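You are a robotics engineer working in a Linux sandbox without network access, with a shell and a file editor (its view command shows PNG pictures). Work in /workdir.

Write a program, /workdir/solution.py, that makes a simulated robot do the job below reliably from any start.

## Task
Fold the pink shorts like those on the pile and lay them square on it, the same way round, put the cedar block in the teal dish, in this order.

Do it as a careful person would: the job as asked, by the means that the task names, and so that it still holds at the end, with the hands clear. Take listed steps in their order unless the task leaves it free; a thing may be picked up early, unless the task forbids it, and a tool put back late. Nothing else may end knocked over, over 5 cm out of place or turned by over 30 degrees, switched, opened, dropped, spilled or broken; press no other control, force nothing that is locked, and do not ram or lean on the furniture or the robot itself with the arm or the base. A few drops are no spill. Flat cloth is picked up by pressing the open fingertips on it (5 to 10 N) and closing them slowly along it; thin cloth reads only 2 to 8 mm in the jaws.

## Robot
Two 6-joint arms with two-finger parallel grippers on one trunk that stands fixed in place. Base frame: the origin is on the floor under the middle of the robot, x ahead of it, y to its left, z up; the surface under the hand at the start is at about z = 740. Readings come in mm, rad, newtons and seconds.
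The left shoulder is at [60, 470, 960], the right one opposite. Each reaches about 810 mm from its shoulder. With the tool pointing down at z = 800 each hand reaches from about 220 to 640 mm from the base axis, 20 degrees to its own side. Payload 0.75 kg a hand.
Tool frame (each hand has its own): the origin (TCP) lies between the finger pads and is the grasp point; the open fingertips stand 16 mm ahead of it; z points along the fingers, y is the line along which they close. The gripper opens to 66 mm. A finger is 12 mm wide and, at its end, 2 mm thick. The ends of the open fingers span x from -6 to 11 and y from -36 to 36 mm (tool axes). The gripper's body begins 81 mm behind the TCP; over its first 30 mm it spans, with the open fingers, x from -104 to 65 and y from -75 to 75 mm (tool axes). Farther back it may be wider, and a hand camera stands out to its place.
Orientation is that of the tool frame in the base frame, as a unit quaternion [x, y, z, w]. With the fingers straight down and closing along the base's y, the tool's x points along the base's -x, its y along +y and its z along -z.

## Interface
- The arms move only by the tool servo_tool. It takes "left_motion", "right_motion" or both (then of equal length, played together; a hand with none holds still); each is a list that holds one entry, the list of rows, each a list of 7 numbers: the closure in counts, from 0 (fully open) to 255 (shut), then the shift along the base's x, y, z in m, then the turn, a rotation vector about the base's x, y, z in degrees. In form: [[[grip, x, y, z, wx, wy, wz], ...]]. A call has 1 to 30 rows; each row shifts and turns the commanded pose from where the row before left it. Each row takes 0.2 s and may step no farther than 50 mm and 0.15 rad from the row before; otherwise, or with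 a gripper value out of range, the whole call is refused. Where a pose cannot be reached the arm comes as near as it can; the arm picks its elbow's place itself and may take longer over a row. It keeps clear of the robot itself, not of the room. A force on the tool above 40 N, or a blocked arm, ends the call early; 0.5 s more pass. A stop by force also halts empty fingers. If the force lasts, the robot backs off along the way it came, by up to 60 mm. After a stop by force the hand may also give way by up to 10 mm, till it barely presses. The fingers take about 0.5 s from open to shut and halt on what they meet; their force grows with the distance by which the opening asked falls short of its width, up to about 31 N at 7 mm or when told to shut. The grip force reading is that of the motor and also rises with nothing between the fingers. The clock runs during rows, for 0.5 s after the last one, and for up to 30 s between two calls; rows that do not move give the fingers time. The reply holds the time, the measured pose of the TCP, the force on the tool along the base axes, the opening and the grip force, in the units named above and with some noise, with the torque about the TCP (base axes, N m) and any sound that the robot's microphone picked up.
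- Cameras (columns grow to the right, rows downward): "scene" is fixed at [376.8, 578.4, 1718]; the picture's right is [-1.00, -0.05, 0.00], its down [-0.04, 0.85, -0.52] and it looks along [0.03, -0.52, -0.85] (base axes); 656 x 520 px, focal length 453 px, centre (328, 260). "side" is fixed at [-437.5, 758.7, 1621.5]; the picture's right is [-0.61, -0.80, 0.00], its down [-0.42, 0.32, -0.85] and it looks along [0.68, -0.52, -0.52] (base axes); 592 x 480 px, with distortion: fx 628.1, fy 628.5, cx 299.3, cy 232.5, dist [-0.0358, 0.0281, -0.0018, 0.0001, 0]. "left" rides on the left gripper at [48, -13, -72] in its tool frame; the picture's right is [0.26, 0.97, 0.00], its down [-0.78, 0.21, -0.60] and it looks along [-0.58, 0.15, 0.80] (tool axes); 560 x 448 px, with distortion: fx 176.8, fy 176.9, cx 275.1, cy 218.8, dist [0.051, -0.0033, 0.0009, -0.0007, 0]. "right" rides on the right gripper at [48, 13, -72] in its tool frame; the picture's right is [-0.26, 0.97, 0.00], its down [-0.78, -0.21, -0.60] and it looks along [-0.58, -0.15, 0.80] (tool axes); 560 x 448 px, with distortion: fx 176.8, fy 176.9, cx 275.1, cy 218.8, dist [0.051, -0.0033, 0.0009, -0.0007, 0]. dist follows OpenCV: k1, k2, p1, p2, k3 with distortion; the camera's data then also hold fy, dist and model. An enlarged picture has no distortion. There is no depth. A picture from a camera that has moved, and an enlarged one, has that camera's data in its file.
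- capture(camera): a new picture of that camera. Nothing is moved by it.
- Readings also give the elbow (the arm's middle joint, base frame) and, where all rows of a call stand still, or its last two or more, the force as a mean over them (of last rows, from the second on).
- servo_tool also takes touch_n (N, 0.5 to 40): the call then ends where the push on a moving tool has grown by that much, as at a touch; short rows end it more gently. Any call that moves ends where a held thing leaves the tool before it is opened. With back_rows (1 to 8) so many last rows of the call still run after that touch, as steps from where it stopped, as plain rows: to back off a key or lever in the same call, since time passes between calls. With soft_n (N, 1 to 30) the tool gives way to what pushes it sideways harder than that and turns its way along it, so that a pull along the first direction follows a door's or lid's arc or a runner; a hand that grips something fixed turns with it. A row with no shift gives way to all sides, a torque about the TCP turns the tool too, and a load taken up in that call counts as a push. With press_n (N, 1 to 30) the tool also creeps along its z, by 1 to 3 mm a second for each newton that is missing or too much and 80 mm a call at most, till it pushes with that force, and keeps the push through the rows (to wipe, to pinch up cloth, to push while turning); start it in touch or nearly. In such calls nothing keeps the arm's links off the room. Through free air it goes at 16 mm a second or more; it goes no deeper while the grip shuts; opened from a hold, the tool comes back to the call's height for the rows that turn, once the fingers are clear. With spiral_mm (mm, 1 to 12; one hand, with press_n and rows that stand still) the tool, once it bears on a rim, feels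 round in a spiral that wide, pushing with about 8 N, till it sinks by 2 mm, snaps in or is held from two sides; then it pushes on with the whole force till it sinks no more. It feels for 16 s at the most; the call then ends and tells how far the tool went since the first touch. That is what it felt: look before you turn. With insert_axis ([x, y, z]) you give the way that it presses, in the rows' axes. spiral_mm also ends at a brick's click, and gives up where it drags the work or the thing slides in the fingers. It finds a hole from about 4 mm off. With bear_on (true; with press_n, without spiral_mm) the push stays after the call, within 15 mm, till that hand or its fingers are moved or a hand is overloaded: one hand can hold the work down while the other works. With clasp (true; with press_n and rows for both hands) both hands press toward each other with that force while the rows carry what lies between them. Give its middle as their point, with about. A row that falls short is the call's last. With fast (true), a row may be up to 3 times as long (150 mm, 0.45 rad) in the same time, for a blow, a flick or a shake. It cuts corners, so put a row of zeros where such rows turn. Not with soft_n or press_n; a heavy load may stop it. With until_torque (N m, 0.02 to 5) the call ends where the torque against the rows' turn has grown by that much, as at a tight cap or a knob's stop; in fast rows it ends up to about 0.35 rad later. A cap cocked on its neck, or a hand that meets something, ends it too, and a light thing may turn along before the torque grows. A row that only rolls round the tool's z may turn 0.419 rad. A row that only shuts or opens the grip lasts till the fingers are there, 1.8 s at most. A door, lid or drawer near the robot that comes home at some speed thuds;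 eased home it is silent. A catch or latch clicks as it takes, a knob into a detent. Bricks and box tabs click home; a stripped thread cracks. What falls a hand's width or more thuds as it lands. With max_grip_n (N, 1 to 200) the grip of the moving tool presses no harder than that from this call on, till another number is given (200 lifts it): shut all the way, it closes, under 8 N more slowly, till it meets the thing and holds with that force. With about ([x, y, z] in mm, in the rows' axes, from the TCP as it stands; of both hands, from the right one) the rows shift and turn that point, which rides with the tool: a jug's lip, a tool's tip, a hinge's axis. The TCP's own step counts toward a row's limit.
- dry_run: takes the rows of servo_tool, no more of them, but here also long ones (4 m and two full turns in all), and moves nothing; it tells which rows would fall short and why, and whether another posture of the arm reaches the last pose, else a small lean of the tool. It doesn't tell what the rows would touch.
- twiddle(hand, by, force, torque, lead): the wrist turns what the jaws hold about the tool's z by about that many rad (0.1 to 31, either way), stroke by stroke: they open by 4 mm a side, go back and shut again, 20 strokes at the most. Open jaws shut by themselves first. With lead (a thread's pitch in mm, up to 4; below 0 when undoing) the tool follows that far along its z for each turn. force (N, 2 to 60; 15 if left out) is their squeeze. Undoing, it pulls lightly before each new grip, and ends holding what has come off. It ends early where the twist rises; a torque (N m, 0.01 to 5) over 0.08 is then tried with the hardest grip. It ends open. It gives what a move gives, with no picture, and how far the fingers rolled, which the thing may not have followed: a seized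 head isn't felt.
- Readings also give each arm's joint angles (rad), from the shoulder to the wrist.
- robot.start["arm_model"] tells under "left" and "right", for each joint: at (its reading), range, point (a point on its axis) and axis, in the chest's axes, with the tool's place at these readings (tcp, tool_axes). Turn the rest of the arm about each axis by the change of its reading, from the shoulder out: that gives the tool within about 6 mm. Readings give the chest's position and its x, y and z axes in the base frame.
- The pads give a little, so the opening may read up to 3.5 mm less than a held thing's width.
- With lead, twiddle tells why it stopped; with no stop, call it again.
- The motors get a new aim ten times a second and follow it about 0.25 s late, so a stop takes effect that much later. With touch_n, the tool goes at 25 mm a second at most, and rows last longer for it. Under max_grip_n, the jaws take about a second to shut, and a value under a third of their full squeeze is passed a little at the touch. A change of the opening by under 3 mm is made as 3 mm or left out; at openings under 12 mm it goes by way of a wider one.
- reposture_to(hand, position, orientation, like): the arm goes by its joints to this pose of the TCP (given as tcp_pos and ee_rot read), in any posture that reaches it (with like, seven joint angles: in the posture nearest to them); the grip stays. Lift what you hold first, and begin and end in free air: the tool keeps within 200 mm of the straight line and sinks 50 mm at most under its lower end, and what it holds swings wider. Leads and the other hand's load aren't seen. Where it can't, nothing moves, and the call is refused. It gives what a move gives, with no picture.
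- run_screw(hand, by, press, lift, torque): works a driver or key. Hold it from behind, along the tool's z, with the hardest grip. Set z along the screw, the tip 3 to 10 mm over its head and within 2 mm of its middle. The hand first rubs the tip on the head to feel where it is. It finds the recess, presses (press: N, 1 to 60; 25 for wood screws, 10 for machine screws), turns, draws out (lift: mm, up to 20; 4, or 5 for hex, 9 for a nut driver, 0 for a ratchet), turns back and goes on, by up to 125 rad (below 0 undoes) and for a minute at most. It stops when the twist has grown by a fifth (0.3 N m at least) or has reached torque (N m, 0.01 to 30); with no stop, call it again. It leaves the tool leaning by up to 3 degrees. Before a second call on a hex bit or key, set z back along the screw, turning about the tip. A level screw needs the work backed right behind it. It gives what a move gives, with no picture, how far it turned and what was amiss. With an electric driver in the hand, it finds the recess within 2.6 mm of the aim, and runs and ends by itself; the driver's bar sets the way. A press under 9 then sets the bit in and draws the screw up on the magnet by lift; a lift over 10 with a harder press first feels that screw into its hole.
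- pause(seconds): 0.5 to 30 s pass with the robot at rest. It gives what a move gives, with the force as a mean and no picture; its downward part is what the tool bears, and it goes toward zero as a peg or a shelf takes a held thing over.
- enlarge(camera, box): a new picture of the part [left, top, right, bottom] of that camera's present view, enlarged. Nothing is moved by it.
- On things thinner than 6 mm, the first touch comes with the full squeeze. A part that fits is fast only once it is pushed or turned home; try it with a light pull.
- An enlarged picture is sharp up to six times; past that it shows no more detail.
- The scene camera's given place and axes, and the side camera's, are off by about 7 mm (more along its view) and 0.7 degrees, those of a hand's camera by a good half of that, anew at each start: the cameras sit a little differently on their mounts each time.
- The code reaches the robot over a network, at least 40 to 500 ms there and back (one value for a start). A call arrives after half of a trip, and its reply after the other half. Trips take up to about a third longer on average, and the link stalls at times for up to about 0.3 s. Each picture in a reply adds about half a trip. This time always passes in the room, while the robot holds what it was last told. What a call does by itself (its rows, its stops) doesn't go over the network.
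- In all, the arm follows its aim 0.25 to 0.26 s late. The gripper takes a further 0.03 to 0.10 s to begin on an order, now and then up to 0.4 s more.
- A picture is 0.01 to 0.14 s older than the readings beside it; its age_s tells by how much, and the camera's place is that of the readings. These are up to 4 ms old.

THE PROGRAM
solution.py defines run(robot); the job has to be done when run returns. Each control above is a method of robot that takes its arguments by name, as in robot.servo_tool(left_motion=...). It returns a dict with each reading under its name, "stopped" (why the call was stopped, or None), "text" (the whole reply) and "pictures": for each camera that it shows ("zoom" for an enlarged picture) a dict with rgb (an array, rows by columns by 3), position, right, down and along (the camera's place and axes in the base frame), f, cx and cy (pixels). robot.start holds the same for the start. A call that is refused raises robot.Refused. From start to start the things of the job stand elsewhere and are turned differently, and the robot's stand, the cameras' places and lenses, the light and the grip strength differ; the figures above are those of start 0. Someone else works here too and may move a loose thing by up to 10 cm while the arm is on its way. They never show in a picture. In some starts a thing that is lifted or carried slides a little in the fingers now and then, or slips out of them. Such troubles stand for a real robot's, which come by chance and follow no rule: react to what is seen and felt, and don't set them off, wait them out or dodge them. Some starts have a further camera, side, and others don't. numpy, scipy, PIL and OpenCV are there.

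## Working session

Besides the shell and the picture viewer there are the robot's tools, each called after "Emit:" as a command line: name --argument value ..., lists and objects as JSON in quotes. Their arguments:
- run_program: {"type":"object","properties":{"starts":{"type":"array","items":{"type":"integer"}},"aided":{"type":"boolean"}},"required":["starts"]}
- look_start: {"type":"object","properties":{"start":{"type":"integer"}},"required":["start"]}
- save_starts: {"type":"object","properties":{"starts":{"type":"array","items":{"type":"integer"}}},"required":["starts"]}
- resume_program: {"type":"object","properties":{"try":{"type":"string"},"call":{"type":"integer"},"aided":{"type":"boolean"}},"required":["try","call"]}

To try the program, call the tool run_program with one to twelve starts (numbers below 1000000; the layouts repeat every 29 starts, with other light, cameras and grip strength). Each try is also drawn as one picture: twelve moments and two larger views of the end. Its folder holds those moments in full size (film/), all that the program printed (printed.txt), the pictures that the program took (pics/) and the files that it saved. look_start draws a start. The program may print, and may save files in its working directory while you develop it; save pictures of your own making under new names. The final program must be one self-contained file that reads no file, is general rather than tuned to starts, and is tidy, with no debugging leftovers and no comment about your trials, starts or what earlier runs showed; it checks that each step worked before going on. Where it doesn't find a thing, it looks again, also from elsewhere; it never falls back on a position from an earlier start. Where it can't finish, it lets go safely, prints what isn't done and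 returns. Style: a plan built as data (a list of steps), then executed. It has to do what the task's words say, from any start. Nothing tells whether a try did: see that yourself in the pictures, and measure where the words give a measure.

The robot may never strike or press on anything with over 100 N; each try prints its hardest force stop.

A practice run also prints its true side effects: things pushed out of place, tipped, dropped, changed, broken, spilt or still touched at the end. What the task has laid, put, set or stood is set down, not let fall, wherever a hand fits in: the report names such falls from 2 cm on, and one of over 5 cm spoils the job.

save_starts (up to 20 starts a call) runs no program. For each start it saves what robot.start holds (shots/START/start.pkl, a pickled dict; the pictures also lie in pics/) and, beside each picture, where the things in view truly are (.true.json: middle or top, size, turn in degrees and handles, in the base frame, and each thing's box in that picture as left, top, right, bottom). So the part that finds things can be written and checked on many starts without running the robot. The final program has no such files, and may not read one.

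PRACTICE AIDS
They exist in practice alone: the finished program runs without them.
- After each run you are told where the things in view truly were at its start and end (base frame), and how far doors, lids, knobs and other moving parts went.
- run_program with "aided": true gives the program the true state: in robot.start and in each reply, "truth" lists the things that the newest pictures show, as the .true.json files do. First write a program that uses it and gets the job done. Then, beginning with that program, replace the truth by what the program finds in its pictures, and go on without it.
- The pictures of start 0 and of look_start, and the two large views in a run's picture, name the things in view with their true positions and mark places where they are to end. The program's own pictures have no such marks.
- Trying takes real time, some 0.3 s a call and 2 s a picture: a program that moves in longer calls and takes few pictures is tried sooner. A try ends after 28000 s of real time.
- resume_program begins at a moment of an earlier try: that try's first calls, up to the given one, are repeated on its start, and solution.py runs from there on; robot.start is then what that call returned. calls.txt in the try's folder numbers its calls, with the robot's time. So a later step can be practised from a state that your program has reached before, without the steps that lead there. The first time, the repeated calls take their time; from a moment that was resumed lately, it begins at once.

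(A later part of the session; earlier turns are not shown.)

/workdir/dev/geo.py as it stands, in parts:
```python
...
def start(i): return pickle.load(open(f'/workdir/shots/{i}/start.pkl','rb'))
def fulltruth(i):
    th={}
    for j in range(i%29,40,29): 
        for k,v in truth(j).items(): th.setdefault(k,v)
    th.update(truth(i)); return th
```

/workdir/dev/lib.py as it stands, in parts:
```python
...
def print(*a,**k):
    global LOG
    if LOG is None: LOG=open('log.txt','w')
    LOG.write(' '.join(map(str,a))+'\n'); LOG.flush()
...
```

```bash
cd /workdir; for s in 26 7; do awk '/STEP return_pile/,0' runs/025_start$s/log.txt | sed -e 's/ M\[[^]]*\]//g' -e 's/ tilt=[^ ]*//g' | cut -c1-200; done; ls runs/025_start7; cat runs/025_start7/printed.txt | head
```

```text
STEP return_pile W=1009
 n: shove [ 420.2 -188.5   10.1] way [  -3.8 -151.7   -4.8] u 37;
126 push:711 t=136.3 r[427,-10,752] e[0,-1,0] F[-3,-5,2] w=0.0 g=20.4 a[-0.1,1.3,-0.2] 
127 push:714 t=137.7 r[425,-75,741] e[-8,3,-8] F[10,14,-5] w=0.0 g=20.4 a[-0.1,1.9,0.3] 
128 push:714 t=139.0 r[426,-128,740] e[-10,1,-11] F[13,16,-8] w=0.0 g=20.2 a[-0.6,2.6,0.0] 
129 push:714 t=140.2 r[430,-180,745] e[-9,1,-10] F[11,12,-6] w=0.0 g=19.8 a[-0.3,2.4,-0.2] 
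130 push:716 t=141.8 r[434,-143,891] e[-2,-2,-14] F[3,2,-6] w=0.0 g=19.8 a[-1.1,2.7,-0.7] 
131 see_pile:688 t=144.8 r[411,-337,1078] e[4,3,-2] F[9,2,1] w=66.0 g=0.1 a[0.2,0.8,0.2] 
 FIND PACKET [449.5,-340.9,-1.1] err[22.5,6.1,-9.1] 0.8 0.75 r[0.2,-0.5,-0.3,-1.8,3.1,-8.7]off[1,-5,14]
 n: shove [ 429.5 -346.5    7.1] way [ -16.9 -145.3   -6.5] u 46;
135 push:711 t=151.0 r[448,-170,743] e[-6,-4,-9] F[13,11,-6] w=0.0 g=21.4 a[-0.8,2.6,-0.9] 
136 push:714 t=152.4 r[448,-232,745] e[-9,3,-9] F[12,11,-8] w=0.0 g=20.6 a[-0.2,2.9,-0.1] 
137 push:714 t=153.7 r[449,-278,749] e[-8,6,-6] F[11,10,-7] w=0.0 g=21.0 a[0.2,2.7,0.2] 
138 push:714 t=154.9 r[452,-328,750] e[-5,6,-3] F[11,8,-4] w=0.0 g=21.6 a[0.2,2.4,0.1] 
139 push:716 t=156.5 r[454,-295,895] e[-2,-1,-8] F[3,1,-6] w=0.0 g=21.0 a[-0.3,2.7,-0.8] 
140 see_pile:688 t=159.6 r[405,-491,1077] e[2,1,-3] F[1,0,-5] w=66.0 g=0.0 a[1.1,1.0,0.1] 
 FIND PACKET [441.9,-494.6,-7.0] err[22.9,-0.6,-9.0] 0.8 0.79 r[0.9,-0.6,-0.2,-2.3,1.6,-12.3]off[-3,-4,15]
STEP deliver_block W=1117
144 deliver_block:954 t=162.1 l[336,420,1022] e[-4,0,2] F[-7,1,-5] w=66.0 g=0.1 a[-0.5,-0.1,0.1] 
145 look_for:872 t=163.3 r[468,-400,1022] e[-2,0,2] F[-10,-1,-3] w=66.0 g=0.1 a[1.1,0.8,-0.1] 
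 FIND BLOCK [637.3,-452.0,54.1] err[2.3,-0.0,0.1] 0.74 1.0 r[0.8,-0.1,0.0,-0.3,-2.7,-0.4]off[1,-2,3]
149 take_block:922 t=165.8 r[469,-401,1022] e[-1,-1,2] F[-8,-2,-3] w=66.0 g=0.1 a[1.0,0.4,-0.3] 
150 hover:896 t=167.8 r[625,-465,849] e[-3,0,-1] F[-17,2,0] w=66.0 g=0.0 a[1.0,1.5,0.1] 
 FIND BLOCK [638.7,-450.6,53.4] err[3.7,1.4,-0.6] 0.7 1.0 r[0.7,0.2,0.1,1.6,-4.3,-2.2]off[-2,-1,4]
154 take_block:930 t=170.6 r[639,-450,784] e[-1,-1,4] F[1,-1,4] w=66.0 g=0.1 a[1.1,1.2,-0.3] 
155 take_block:932 t=171.8 r[637,-450,746] e[-3,-1,1] F[-11,0,4] w=66.0 g=0.0 a[1.0,1.7,-0.2] 
156 take_block:933 t=173.3 r[637,-450,746] e[-3,-1,0] F[-7,-1,3] w=35.3 g=27.3 a[1.0,1.7,-0.2] 
157 deliver_block:963 t=174.4 r[634,-449,776] e[-7,-1,-20] F[11,-1,-7] w=35.3 g=26.9 a[1.2,3.4,-0.3] 
158 deliver_block:968 t=176.1 r[603,-280,777] e[-8,1,-18] F[0,0,-5] w=35.3 g=27.2 a[0.4,2.3,0.5] 
159 set_block:943 t=178.2 r[406,-2,781] e[-6,-2,-1] F[-8,-14,2] w=35.3 g=27.3 a[0.3,0.1,0.5] 
160 set_block:944 t=179.9 r[413,-1,747] e[-3,-2,2] F[-8,-14,6] w=35.1 g=26.5 a[0.2,-0.1,0.3] 
161 set_block:945 t=180.9 r[413,-1,746] e[-3,-3,2] F[-4,-6,3] w=54.1 g=0.0 a[0.1,-0.2,-0.1] 
162 set_block:947 t=182.1 r[405,-4,825] e[-1,-7,-18] F[3,3,-6] w=54.1 g=0.1 a[-1.5,0.4,-0.5] 
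163 deliver_block:954 t=185.0 r[342,-421,1022] e[2,-1,2] F[2,1,-5] w=66.0 g=0.2 a[0.4,0.9,-0.5] 
164 look_for:872 t=187.6 l[349,3,958] e[-1,3,-2] F[-9,16,-5] w=66.0 g=0.0 a[-0.1,0.2,-0.2] 
 FIND BLOCK [417.2,-0.4,-8.2] err[3.2,1.6,-0.2] 0.74 1.0 l[-0.2,0.2,0.1,1.2,1.1,-0.7]off[-6,10,7]
168 take_block:922 t=189.9 l[350,2,959] e[0,2,-1] F[-3,6,-1] w=66.0 g=0.0 a[-0.2,-0.0,-0.2] 
169 hover:896 t=191.5 l[409,4,848] e[-2,4,-2] F[-12,16,0] w=66.0 g=0.2 a[0.1,0.3,0.2] 
 FIND BLOCK [416.2,-0.4,-8.4] err[2.2,1.6,-0.4] 0.74 1.0 l[0.0,0.2,0.1,1.8,-0.3,-0.1]off[-5,11,6]
173 take_block:930 t=194.2 l[415,1,783] e[-2,1,3] F[2,-3,4] w=66.0 g=0.0 a[-0.2,-0.0,-0.3] 
174 take_block:932 t=195.4 l[414,2,744] e[-5,3,-2] F[-8,12,4] w=66.0 g=0.0 a[0.3,0.4,-0.2] 
175 take_block:933 t=196.9 l[414,-1,744] e[-4,1,-2] F[10,-15,3] w=34.9 g=27.1 a[-0.3,-0.0,-0.3] 
176 deliver_block:963 t=197.9 l[411,5,774] e[-7,7,-22] F[1,-2,-7] w=34.9 g=26.9 a[1.4,1.0,0.1] 
177 hover:896 t=200.5 l[615,379,850] e[-7,2,0] F[-17,3,-1] w=34.9 g=27.4 a[-0.6,0.3,0.5] 
 FIND DISH [628.1,380.2,-13.8] err[4.1,2.2,-0.8] 0.61 0.86 l[0.1,-0.3,-0.1,-2.1,-0.3,-0.8]off[-5,6,6]
181 set_block:943 t=202.8 l[624,376,788] e[-4,-5,5] F[2,-1,4] w=34.9 g=26.7 a[-0.9,0.3,-0.5] 
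182 set_block:944 t=204.3 l[625,382,746] e[-8,-2,0] F[-13,1,4] w=34.9 g=26.7 a[-0.8,0.8,-0.1] 
183 set_block:945 t=205.3 l[626,382,746] e[-6,-2,0] F[-2,0,4] w=53.9 g=0.0 a[-0.9,0.5,-0.2] 
184 set_block:947 t=206.5 l[620,383,826] e[-8,-1,-20] F[2,0,-6] w=53.9 g=0.0 a[-0.7,2.2,-0.3] 
185 deliver_block:954 t=207.3 r[342,-421,1026] e[2,-1,6] F[2,2,-2] w=66.0 g=0.0 a[0.5,0.4,-0.4] 
186 look_for:872 t=208.7 l[522,380,953] e[2,-1,-7] F[16,-3,1] w=53.9 g=0.0 a[-0.7,0.9,-0.1] 
 FIND BLOCK [627.7,387.7,-7.2] err[5.7,8.7,0.8] 0.75 0.97 l[0.1,-0.0,-0.0,0.2,-0.1,-0.9]off[-6,8,7]
 SNAP final 190 [[492,-632,766],[507,-640,773],[568,-544,771],[554,-543,800]] [581,-359,786] 806.0
 RESULT final HR,HL,WL,WR,S [[207,-299,-6],[222,-307,1],[286,-214,-1],[272,-212,28],[306,-29,14]] 34.0 pile [419,-494] 2.0
191 clear_hands:993 t=211.3 l[521,380,953] e[1,0,-7] F[14,-3,0] w=53.9 g=0.1 a[-0.6,1.1,-0.1] r[342,-421,1026] e[2,-1,6] F[2,0,-2] w=66.0 g=0.0 a[0.5,0.4,-0.4] 
192 clear_hands:994 t=212.9 l[344,419,1023] e[4,-1,3] F[9,-2,3] w=63.9 g=0.1 a[-0.8,-0.1,-0.2] r[342,-421,1026] e[2,-1,6] F[1,-1,-2] w=66.0 g=0.1 a[0.5,0.4,-0.4] 
STEP return_pile W=1004
 n: shove [ 403.  -221.2    8.8] way [ -16.3 -114.8   -2. ] u 51;
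126 push:711 t=149.5 r[424,-44,753] e[-3,-4,1] F[-12,-17,3] w=0.0 g=6.4 a[-0.1,1.5,-0.5] 
127 push:714 t=150.8 r[417,-93,743] e[-9,4,-5] F[9,14,0] w=0.0 g=5.9 a[-0.0,1.6,0.3] 
128 push:714 t=151.9 r[414,-133,742] e[-9,2,-8] F[12,15,-1] w=0.0 g=6.4 a[-0.1,2.3,-0.0] 
129 push:714 t=153.0 r[411,-172,746] e[-8,2,-7] F[11,13,0] w=0.0 g=6.2 a[-0.4,2.3,-0.0] 
130 push:716 t=154.7 r[410,-140,889] e[-4,-6,-13] F[2,1,-6] w=0.0 g=6.4 a[-1.3,2.5,-0.4] 
131 see_pile:688 t=158.0 r[380,-335,1078] e[4,1,-2] F[9,4,2] w=65.9 g=0.1 a[0.3,0.3,0.2] 
 FIND PACKET [392.9,-336.3,7.4] err[2.9,8.7,1.4] 0.84 0.7 r[-0.3,-0.1,0.2,-0.2,2.6,-3.0]off[2,4,10]
 n: shove [ 393.  -346.6    4.8] way [ -22.7 -104.2   -0. ] u 48;
135 push:711 t=164.5 r[423,-170,746] e[-3,-3,-6] F[10,9,0] w=0.0 g=15.5 a[-0.4,2.2,-0.6] 
136 push:714 t=165.8 r[413,-217,747] e[-7,4,-5] F[11,10,0] w=0.0 g=16.1 a[0.1,2.2,-0.0] 
137 push:714 t=166.8 r[406,-254,748] e[-6,2,-3] F[10,10,-6] w=0.0 g=15.9 a[0.1,2.1,-0.1] 
138 push:714 t=167.9 r[400,-286,748] e[-5,4,-2] F[10,10,-6] w=0.0 g=15.5 a[0.4,2.2,-0.1] 
139 push:716 t=169.6 r[398,-254,893] e[-4,-3,-7] F[0,1,-7] w=0.0 g=16.0 a[-0.6,2.7,-0.5] 
140 see_pile:688 t=172.8 r[361,-451,1077] e[0,0,-3] F[2,1,-6] w=65.9 g=0.0 a[0.6,1.1,0.2] 
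 FIND PACKET [388.7,-450.4,1.5] err[2.7,6.6,1.5] 0.84 0.67 r[-0.4,-0.3,0.3,-1.4,2.6,-3.6]off[1,2,11]
 n: back 17;
144 push:711 t=178.3 r[545,-454,741] e[1,-3,-2] F[20,0,0] w=0.0 g=25.6 a[0.9,-0.4,-0.3] 
145 push:714 t=179.5 r[517,-455,741] e[-2,-3,-5] F[19,0,-4] w=0.0 g=26.1 a[0.9,0.2,-0.3] 
146 push:714 t=180.4 r[509,-453,742] e[-4,-2,-7] F[18,0,-8] w=0.0 g=26.1 a[0.9,0.9,-0.4] 
147 push:714 t=181.3 r[506,-454,746] e[-2,-3,-5] F[19,0,-6] w=0.0 g=25.7 a[0.9,0.3,-0.4] 
148 push:716 t=183.1 r[542,-452,886] e[-5,0,-15] F[1,0,-7] w=0.0 g=25.9 a[0.9,1.8,-0.2] 
149 see_pile:688 t=184.9 r[366,-460,1081] e[6,0,1] F[10,1,5] w=65.9 g=0.2 a[0.9,-0.1,-0.2] 
 FIND PACKET [352.9,-446.3,1.0] err[2.9,8.7,1.0] 0.81 0.63 r[-0.4,-0.4,0.4,-0.7,3.1,-2.2]off[2,3,10]
STEP deliver_block W=1153
153 deliver_block:954 t=187.5 l[336,421,1021] e[-4,1,1] F[-6,1,-5] w=65.9 g=0.0 a[-0.3,-0.3,-0.1] 
154 look_for:872 t=188.8 r[467,-401,1022] e[-3,-1,2] F[-10,-2,-4] w=65.9 g=0.0 a[0.8,0.5,-0.1] 
 FIND BLOCK [650.3,-397.6,45.0] err[4.3,-2.6,-1.0] 0.77 1.0 r[-0.3,-0.1,0.0,-0.3,1.1,-0.7]off[2,4,7]
158 take_block:922 t=191.7 r[468,-401,1022] e[-2,-1,2] F[-9,-2,-4] w=65.9 g=0.0 a[0.8,0.4,-0.1] 
159 hover:896 t=193.7 r[635,-410,849] e[-4,-2,-1] F[-17,0,1] w=65.9 g=0.1 a[1.1,1.8,-0.2] 
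 FIND BLOCK [649.1,-393.9,46.0] err[3.1,1.1,0.0] 0.76 1.0 r[-0.2,-0.2,-0.1,-1.8,2.0,-1.7]off[-2,0,9]
163 take_block:930 t=196.9 r[648,-392,786] e[-2,0,6] F[3,0,4] w=65.9 g=0.1 a[1.2,0.9,0.2] 
164 take_block:932 t=198.4 r[648,-393,747] e[-4,0,2] F[-3,0,4] w=65.9 g=0.1 a[1.2,1.1,0.1] 
165 take_block:933 t=200.2 r[648,-393,745] e[-4,0,0] F[-8,1,3] w=35.0 g=22.8 a[1.3,1.1,0.3] 
166 deliver_block:963 t=201.3 r[641,-393,775] e[-11,0,-20] F[1,0,-7] w=35.0 g=22.8 a[1.3,3.2,0.4] 
167 deliver_block:968 t=203.0 r[546,-250,782] e[-6,-1,-13] F[15,6,-5] w=35.0 g=22.7 a[0.4,1.7,0.2] 
168 set_block:943 t=205.1 r[406,-5,780] e[-6,-4,0] F[-10,-15,2] w=35.0 g=22.3 a[-0.2,0.0,0.6] 
169 set_block:944 t=206.6 r[412,-1,748] e[-4,-4,5] F[-11,-16,8] w=35.0 g=22.8 a[-0.1,-0.3,0.3] 
170 set_block:945 t=207.7 r[413,0,746] e[-3,-3,3] F[-1,-2,4] w=54.0 g=0.1 a[0.2,-0.4,0.4] 
171 set_block:947 t=208.9 r[403,-3,824] e[-3,-8,-18] F[1,1,-6] w=54.0 g=0.1 a[-1.7,0.4,0.1] 
172 deliver_block:954 t=212.3 r[337,-420,1019] e[-3,0,-1] F[2,0,-6] w=65.9 g=0.0 a[0.3,1.1,-0.6] 
173 look_for:872 t=215.0 l[347,2,959] e[-3,2,-1] F[-10,17,-6] w=65.9 g=0.2 a[0.4,-0.2,-0.4] 
 FIND BLOCK [415.5,0.9,-12.5] err[5.5,-0.1,-3.5] 0.73 1.0 l[0.2,0.2,0.1,1.3,-0.2,-1.1]off[-3,-3,5]
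177 take_block:922 t=217.5 l[348,1,960] e[-2,1,0] F[-10,17,-5] w=65.9 g=0.2 a[0.3,-0.4,-0.2] 
178 hover:896 t=218.8 l[409,5,851] e[-1,2,1] F[-6,9,1] w=65.9 g=0.1 a[-0.0,0.1,0.1] 
 FIND BLOCK [414.4,1.9,-10.2] err[4.4,0.9,-1.2] 0.7 1.0 l[-0.1,0.1,0.1,0.9,1.1,-0.3]off[-2,-3,6]
182 take_block:930 t=221.6 l[415,2,783] e[0,0,3] F[2,-4,5] w=65.9 g=0.1 a[0.0,-0.0,-0.4] 
183 take_block:932 t=222.9 l[415,3,748] e[0,2,2] F[3,-5,4] w=65.9 g=0.0 a[-0.0,-0.2,-0.2] 
184 take_block:933 t=224.8 l[415,4,745] e[0,2,-1] F[1,-2,2] w=35.0 g=23.1 a[0.1,-0.3,-0.2] 
185 deliver_block:963 t=225.9 l[411,9,776] e[-5,7,-20] F[0,-1,-7] w=35.0 g=22.2 a[1.7,0.8,0.0] 
186 hover:896 t=228.6 l[449,440,847] e[-5,2,-3] F[12,0,-4] w=35.0 g=22.9 a[-0.5,0.6,-0.1] 
 FIND DISH [459.7,435.8,8.1] err[8.7,-3.2,0.1] 0.63 0.92 l[0.0,0.0,-0.0,0.0,-0.0,0.0]off[-2,-5,4]
190 set_block:943 t=231.1 l[458,435,790] e[-2,0,6] F[3,-1,4] w=35.0 g=23.2 a[-0.6,-0.3,0.1] 
191 set_block:944 t=232.6 l[459,436,755] e[-3,0,7] F[-5,1,8] w=35.0 g=23.1 a[-0.6,-0.0,0.0] 
192 set_block:945 t=234.5 l[460,436,755] e[-2,0,7] F[1,0,0] w=54.0 g=0.1 a[-0.5,-0.0,0.1] 
193 set_block:947 t=235.8 l[451,436,840] e[-7,-1,-7] F[-1,0,-7] w=54.0 g=0.1 a[-0.4,1.2,-0.4] 
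194 deliver_block:954 t=236.7 r[338,-420,1023] e[-2,0,3] F[2,1,-1] w=65.9 g=0.0 a[0.5,0.5,-0.6] 
195 look_for:872 t=238.0 l[399,435,955] e[-1,-1,-5] F[0,0,-6] w=54.0 g=0.1 a[-0.1,0.9,-0.5] 
 FIND BLOCK [467.2,442.4,-2.2] err[6.2,1.4,-0.2] 0.6 0.97 l[-0.8,0.2,0.0,1.2,3.4,0.5]off[3,-2,7]
 SNAP final 199 [[396,-606,773],[395,-612,787],[482,-475,773],[474,-486,801]] [479,-292,790] 803.0
 RESULT final HR,HL,WL,WR,S [[185,-310,1],[184,-316,15],[271,-178,1],[263,-190,29],[268,4,18]] 31.0 pile [350,-455] 0.0
200 clear_hands:993 t=240.7 l[399,435,956] e[-1,-1,-4] F[1,0,-6] w=54.0 g=0.1 a[-0.1,0.8,-0.5] r[338,-420,1023] e[-2,0,3] F[2,0,0] w=65.9 g=0.0 a[0.7,0.4,-0.6] 
201 clear_hands:994 t=241.8 l[343,419,1023] e[3,-1,3] F[9,-1,2] w=65.9 g=0.0 a[-0.2,-0.1,-0.5] r[338,-420,1023] e[-2,0,3] F[3,0,0] w=65.9 g=0.1 a[0.7,0.4,-0.6] 
calls.txt
film
film.png
log.txt
pics
printed.txt
solution.py
state.json
```

```bash
cd /workdir; grep -H "left the tool" runs/02[345]*/log.txt | sed -e 's/ M\[[^]]*\]//g' -e 's/ tilt=[^ ]*//g' -e 's/ a\[[^]]*\]//g' | cut -c1-230; grep -H -A0 "lay_on_pile:8[0-9]* " runs/02[45]*/log.txt | awk -F: '!s[$1]++' | grep -o "start[0-9]*\|w=[0-9.]*" | paste -sd' ' | sed 's/ start/\nstart/g' | paste -sd';'
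```

```text
runs/023_start0/log.txt:99 pinch:428 t=109.4 l[423,185,766] e[-3,4,-12] F[0,1,0] w=35.8 g=0.2 r[382,13,750] e[0,-6,-22] F[-10,-14,1] w=35.7 g=0.1 !! stopped in row 2 (left hand): the held thing left the tool; the commanded pose i
runs/023_start3/log.txt:91 pinch:427 t=136.2 l[421,162,752] e[4,-6,14] F[1,0,2] w=35.0 g=1.4 r[395,-7,744] e[-4,-7,12] F[-1,-2,2] w=35.4 g=1.7 !! stopped in row 1 (left hand): the held thing left the tool; the commanded pose i
runs/024_start0/log.txt:92 pinch:440 t=89.8 l[427,188,766] e[-2,3,-13] F[-2,1,4] w=35.6 g=0.1 r[397,8,749] e[-1,-5,-23] F[10,13,0] w=35.1 g=0.6 !! stopped in row 2 (left hand): the held thing left the tool; the commanded pose i
runs/024_start10/log.txt:91 pinch:439 t=96.8 l[417,190,754] e[1,-5,16] F[-2,1,4] w=34.5 g=2.0 r[391,29,746] e[1,4,13] F[3,3,3] w=34.2 g=1.5 !! stopped in row 1 (left hand): the held thing left the tool; the commanded pose i
runs/024_start19/log.txt:109 pinch:439 t=117.5 l[411,179,743] e[-6,2,5] F[0,0,2] w=33.8 g=0.0 r[368,13,747] e[2,3,15] F[0,-2,3] w=35.5 g=2.1 !! stopped in row 1 (right hand): the held thing left the tool; the commanded pose 
runs/024_start21/log.txt:92 pinch:440 t=109.4 l[433,184,770] e[-4,3,-9] F[-5,3,4] w=35.6 g=0.0 r[393,16,749] e[-6,-4,-24] F[7,9,0] w=34.3 g=0.3 !! stopped in row 2 (left hand): the held thing left the tool; the commanded pose i
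runs/024_start3/log.txt:82 pinch:439 t=114.6 l[428,164,752] e[2,-6,14] F[2,-1,2] w=35.0 g=1.0 r[409,-8,744] e[0,2,12] F[-7,-9,2] w=36.1 g=0.5 !! stopped in row 1 (left hand): the held thing left the tool; the commanded pose i
runs/024_start33/log.txt:86 pinch:440 t=87.6 l[421,171,764] e[-3,2,-14] F[-1,1,1] w=35.4 g=0.0 r[401,-10,748] e[-4,-5,-24] F[1,2,2] w=34.5 g=0.1 !! stopped in row 2 (left hand): the held thing left the tool; the commanded pose i
runs/024_start5/log.txt:83 pinch:440 t=109.3 l[421,178,764] e[-8,1,-14] F[-5,3,5] w=34.6 g=0.0 r[409,-6,749] e[-5,-5,-24] F[-10,-14,4] w=34.6 g=0.3 !! stopped in row 2 (left hand): the held thing left the tool; the commanded pose 
runs/024_start7/log.txt:92 pinch:440 t=112.3 l[416,187,773] e[-5,0,-5] F[-5,1,1] w=34.2 g=0.0 r[400,5,754] e[-6,-10,-19] F[4,7,0] w=35.8 g=0.1 !! stopped in row 2 (right hand): the held thing left the tool; the commanded pose 
runs/025_start3/log.txt:83 pinch:444 t=115.3 l[423,165,752] e[2,-5,14] F[1,1,2] w=34.7 g=1.3 r[406,-1,744] e[0,3,12] F[-1,-1,3] w=36.3 g=1.7 !! stopped in row 1 (left hand): the held thing left the tool; the commanded pose i
start0 w=6.9 w=8.0;start10 w=9.0 w=6.6;start21 w=6.0 w=7.3;start23 w=6.4 w=6.1;start26 w=7.2 w=7.2;start28 w=6.6 w=7.4;start3 w=6.4 w=6.2;start33 w=8.3 w=6.9;start37 w=8.2 w=8.3;start5 w=8.4 w=9.5;start7 w=6.2 w=6.2;start0 w=7.4 w=7.6;start10 w=6.9 w=7.2;start19 w=2.7 w=7.0;start21 w=4.9 w=7.8;start23 w=8.2 w=7.3;start26 w=6.6 w=6.3;start28 w=7.4 w=7.0;start3 w=7.4 w=7.1;start33 w=7.4 w=6.7;start37 w=7.9 w=7.9;start5 w=7.2 w=7.6;start7 w=6.9 w=9.5
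```

```bash
cd /workdir; cat dev/geo.py | head -40; python3 - <<'E'
import sys; sys.path.insert(0,'dev')
import geo, numpy as np
for i in range(40):
    T=geo.fulltruth(i); s=geo.start(i)
    f=lambda t:(np.round((t.get('centre') or t.get('top') or t.get('neck'))[:2]).astype(int).tolist(), t.get('yaw')) if t else None
    S=T['pink shorts']
    print(i,'neck',S['neck'][:2],'pile',f(T.get('folded blue shorts')),'block',f(T.get('cedar block')),'dish',f(T.get('teal dish')),'side' if 'side' in s['pictures'] else '', np.round(s['pictures']['scene']['position']).astype(int).tolist(), [k for k in T if k not in('pink shorts','folded blue shorts','cedar block','teal dish','folded yellow shorts')])
E
```

```text
import numpy as np, cv2, pickle, json, glob
def project(cam, P):
    P=np.asarray(P,float); d=P-np.asarray(cam['position'])
    x=d@np.asarray(cam['right']); y=d@np.asarray(cam['down']); z=d@np.asarray(cam['along'])
    z=np.where(z<1,np.nan,z)
    x=x/z; y=y/z
    if 'dist' in cam:
        k1,k2,p1,p2,k3=cam['dist']; r2=x*x+y*y
        r2=np.where(r2>5,np.nan,r2)
        g=1+k1*r2+k2*r2**2+k3*r2**3
        x,y=x*g+2*p1*x*y+p2*(r2+2*x*x), y*g+p1*(r2+2*y*y)+2*p2*x*y
    return np.stack([cam['f']*x+cam['cx'], cam.get('fy',cam['f'])*y+cam['cy']],-1)
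def top(cam, z=742, x=(100,900), y=(-800,600), s=1.5):
    xs=np.arange(x[1],x[0],-s); ys=np.arange(y[1],y[0],-s)
    X,Y=np.meshgrid(xs,ys,indexing='ij')
    uv=np.nan_to_num(project(cam,np.stack([X,Y,np.full_like(X,z)],-1)),nan=-10).astype(np.float32)
    return cv2.remap(cam['rgb'],uv[...,0],uv[...,1],cv2.INTER_LINEAR)
def grid(im,x=(100,900), y=(-800,600), s=1.5, step=100):
    im=im.copy()
    for X in range(int(np.floor(x[0]/step))*step+step,x[1],step):
        r=int((x[1]-X)/s); im[r]=im[r]*0.6+100; cv2.putText(im,str(X),(0,r),0,0.4,(255,255,0),1)
    for Y in range(int(np.floor(y[0]/step))*step+step,y[1],step):
        c=int((y[1]-Y)/s); im[:,c]=im[:,c]*0.6+100; cv2.putText(im,str(Y),(c,12),0,0.4,(255,255,0),1)
    return im
def load(path):
    c=json.load(open(path[:-4]+'.json')); c['rgb']=cv2.imread(path)[...,::-1].copy(); return c
def truth(i):
    th={}
    for f in glob.glob(f'/workdir/shots/{i}/pics/*.true.json'):
        for t in json.load(open(f))['things']: th.setdefault(t['name'],{}).update(t)
    return th
def start(i): return pickle.load(open(f'/workdir/shots/{i}/start.pkl','rb'))
def fulltruth(i):
    th={}
    for j in range(i%29,40,29): 
        for k,v in truth(j).items(): th.setdefault(k,v)
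    th.update(truth(i)); return th
0 neck [668.0, 90.0] pile ([311, -415], -91.0) block ([622, -364], 84.0) dish ([558, 427], -95.0) side [377, 578, 1718] []
1 neck [668.0, -10.0] pile ([329, -504], -86.0) block ([546, -484], 44.0) dish ([602, 303], -94.0) side [632, 586, 1585] []
2 neck [668.0, -10.0] pile None block ([604, -350], -61.0) dish ([456, 394], -90.0) side [-96, -483, 1486] []
3 neck [668.0, 90.0] pile ([359, -423], -89.0) block ([638, -433], -116.0) dish ([612, 424], -82.0) side [511, 742, 1590] []
4 neck [718.0, 90.0] pile ([407, -418], -89.0) block ([651, -271], -57.0) dish ([627, 440], -99.0) side [660, -917, 1606] []
5 neck [668.0, 90.0] pile ([310, -417], -89.0) block ([659, -393], -101.0) dish ([521, 498], -113.0) side [292, -723, 1555] []
6 neck [718.0, 40.0] pile ([372, -458], -83.0) block ([620, -338], -118.0) dish ([611, 401], -87.0) side [-28, -694, 1706] []
7 neck [718.0, 40.0] pile ([367, -443], -84.0) block ([646, -395], -134.0) dish ([451, 439], -82.0) side [730, -754, 1381] []
8 neck [668.0, -10.0] pile ([333, -503], -94.0) block ([614, -477], 45.0) dish ([555, 341], -103.0) side [686, -755, 1527] []
9 neck [668.0, -10.0] pile ([335, -496], -84.0) block ([594, -419], 57.0) dish ([430, 363], -94.0) side [270, 533, 1655] []
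10 neck [718.0, -60.0] pile ([410, -549], -85.0) block ([615, -551], 141.0) dish ([531, 336], -76.0) side [731, 680, 1961] []
11 neck [668.0, 40.0] pile ([400, -472], -91.0) block ([639, -344], -55.0) dish ([526, 395], -76.0) side [298, -504, 1654] []
12 neck [668.0, -10.0] pile None block ([605, -389], 91.0) dish ([604, 335], -96.0) side [367, -1417, 1861] []
13 neck [668.0, 40.0] pile ([313, -469], -90.0) block ([713, -258], -162.0) dish ([604, 438], -128.0) side [300, -964, 1831] []
14 neck [668.0, -10.0] pile ([399, -510], -84.0) block ([637, -381], -99.0) dish ([447, 380], -87.0) side [273, -889, 1639] []
15 neck [718.0, -60.0] pile ([398, -549], -85.0) block ([716, -347], -123.0) dish ([614, 294], -87.0) side [372, -1086, 1423] []
16 neck [668.0, 40.0] pile ([386, -445], -92.0) block ([719, -362], -97.0) dish ([621, 379], -125.0) side [571, -956, 1609] []
17 neck [718.0, -60.0] pile ([401, -538], -88.0) block ([753, -406], -19.0) dish ([595, 275], -90.0) side [511, -1238, 1831] []
18 neck [668.0, -10.0] pile None block ([638, -454], -39.0) dish ([405, 386], -125.0) side [704, -521, 1696] []
19 neck [718.0, -60.0] pile ([391, -545], -83.0) block ([721, -427], -169.0) dish ([585, 321], -84.0) side [749, -698, 1514] []
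20 neck [668.0, 40.0] pile ([316, -457], -90.0) block ([567, -467], -115.0) dish ([473, 408], -109.0) side [-272, -798, 1764] []
21 neck [668.0, 40.0] pile ([342, -457], -80.0) block ([719, -252], -98.0) dish ([638, 364], -117.0) side [162, -889, 1622] []
22 neck [668.0, 90.0] pile ([356, -413], -91.0) block ([702, -274], 142.0) dish ([619, 453], -123.0) side [516, -982, 1544] []
23 neck [668.0, -60.0] pile ([380, -547], -93.0) block ([629, -427], 170.0) dish ([586, 275], -64.0) side [480, -1074, 1523] []
24 neck [718.0, 40.0] pile ([379, -448], -84.0) block ([634, -488], 139.0) dish ([551, 437], -125.0) side [728, 626, 1651] []
25 neck [668.0, -10.0] pile None block ([612, -456], -160.0) dish ([645, 327], -125.0) side [468, 737, 1998] []
26 neck [718.0, -10.0] pile ([413, -486], -89.0) block ([635, -452], -126.0) dish ([624, 378], -103.0) side [252, -827, 1450] []
27 neck [668.0, -10.0] pile ([373, -505], -86.0) block ([661, -428], -52.0) dish ([617, 384], -108.0) side [550, 562, 1755] []
28 neck [668.0, 40.0] pile ([406, -473], -90.0) block ([655, -400], 0.0) dish ([550, 409], -112.0) side [706, 764, 1456] []
29 neck [668.0, 90.0] pile ([311, -415], -91.0) block ([622, -364], 84.0) dish ([558, 427], -95.0) side [170, -866, 1902] []
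30 neck [668.0, -10.0] pile ([329, -504], -86.0) block ([546, -484], 44.0) dish ([602, 303], -94.0) side [428, -1149, 1688] []
31 neck [668.0, -10.0] pile None block ([604, -350], -61.0) dish ([456, 394], -90.0) side [698, -502, 1602] []
32 neck [668.0, 90.0] pile ([359, -423], -89.0) block ([638, -433], -116.0) dish ([612, 424], -82.0) side [704, 661, 1620] []
33 neck [718.0, 90.0] pile ([407, -418], -89.0) block ([651, -271], -57.0) dish ([627, 440], -99.0) side [766, 744, 1552] []
34 neck [668.0, 90.0] pile ([310, -417], -89.0) block ([659, -393], -101.0) dish ([521, 498], -113.0) side [177, -856, 1901] []
35 neck [718.0, 40.0] pile ([372, -458], -83.0) block ([620, -338], -118.0) dish ([611, 401], -87.0) side [177, 813, 1378] []
36 neck [718.0, 40.0] pile ([367, -443], -84.0) block ([646, -395], -134.0) dish ([451, 439], -82.0) side [616, -489, 1702] []
37 neck [668.0, -10.0] pile ([333, -503], -94.0) block ([614, -477], 45.0) dish ([555, 341], -103.0) side [654, 706, 1463] []
38 neck [668.0, -10.0] pile ([335, -496], -84.0) block ([594, -419], 57.0) dish ([430, 363], -94.0) side [496, -609, 1630] []
39 neck [718.0, -60.0] pile ([410, -549], -85.0) block ([615, -551], 141.0) dish ([531, 336], -76.0) side [369, -1256, 1564] []
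```

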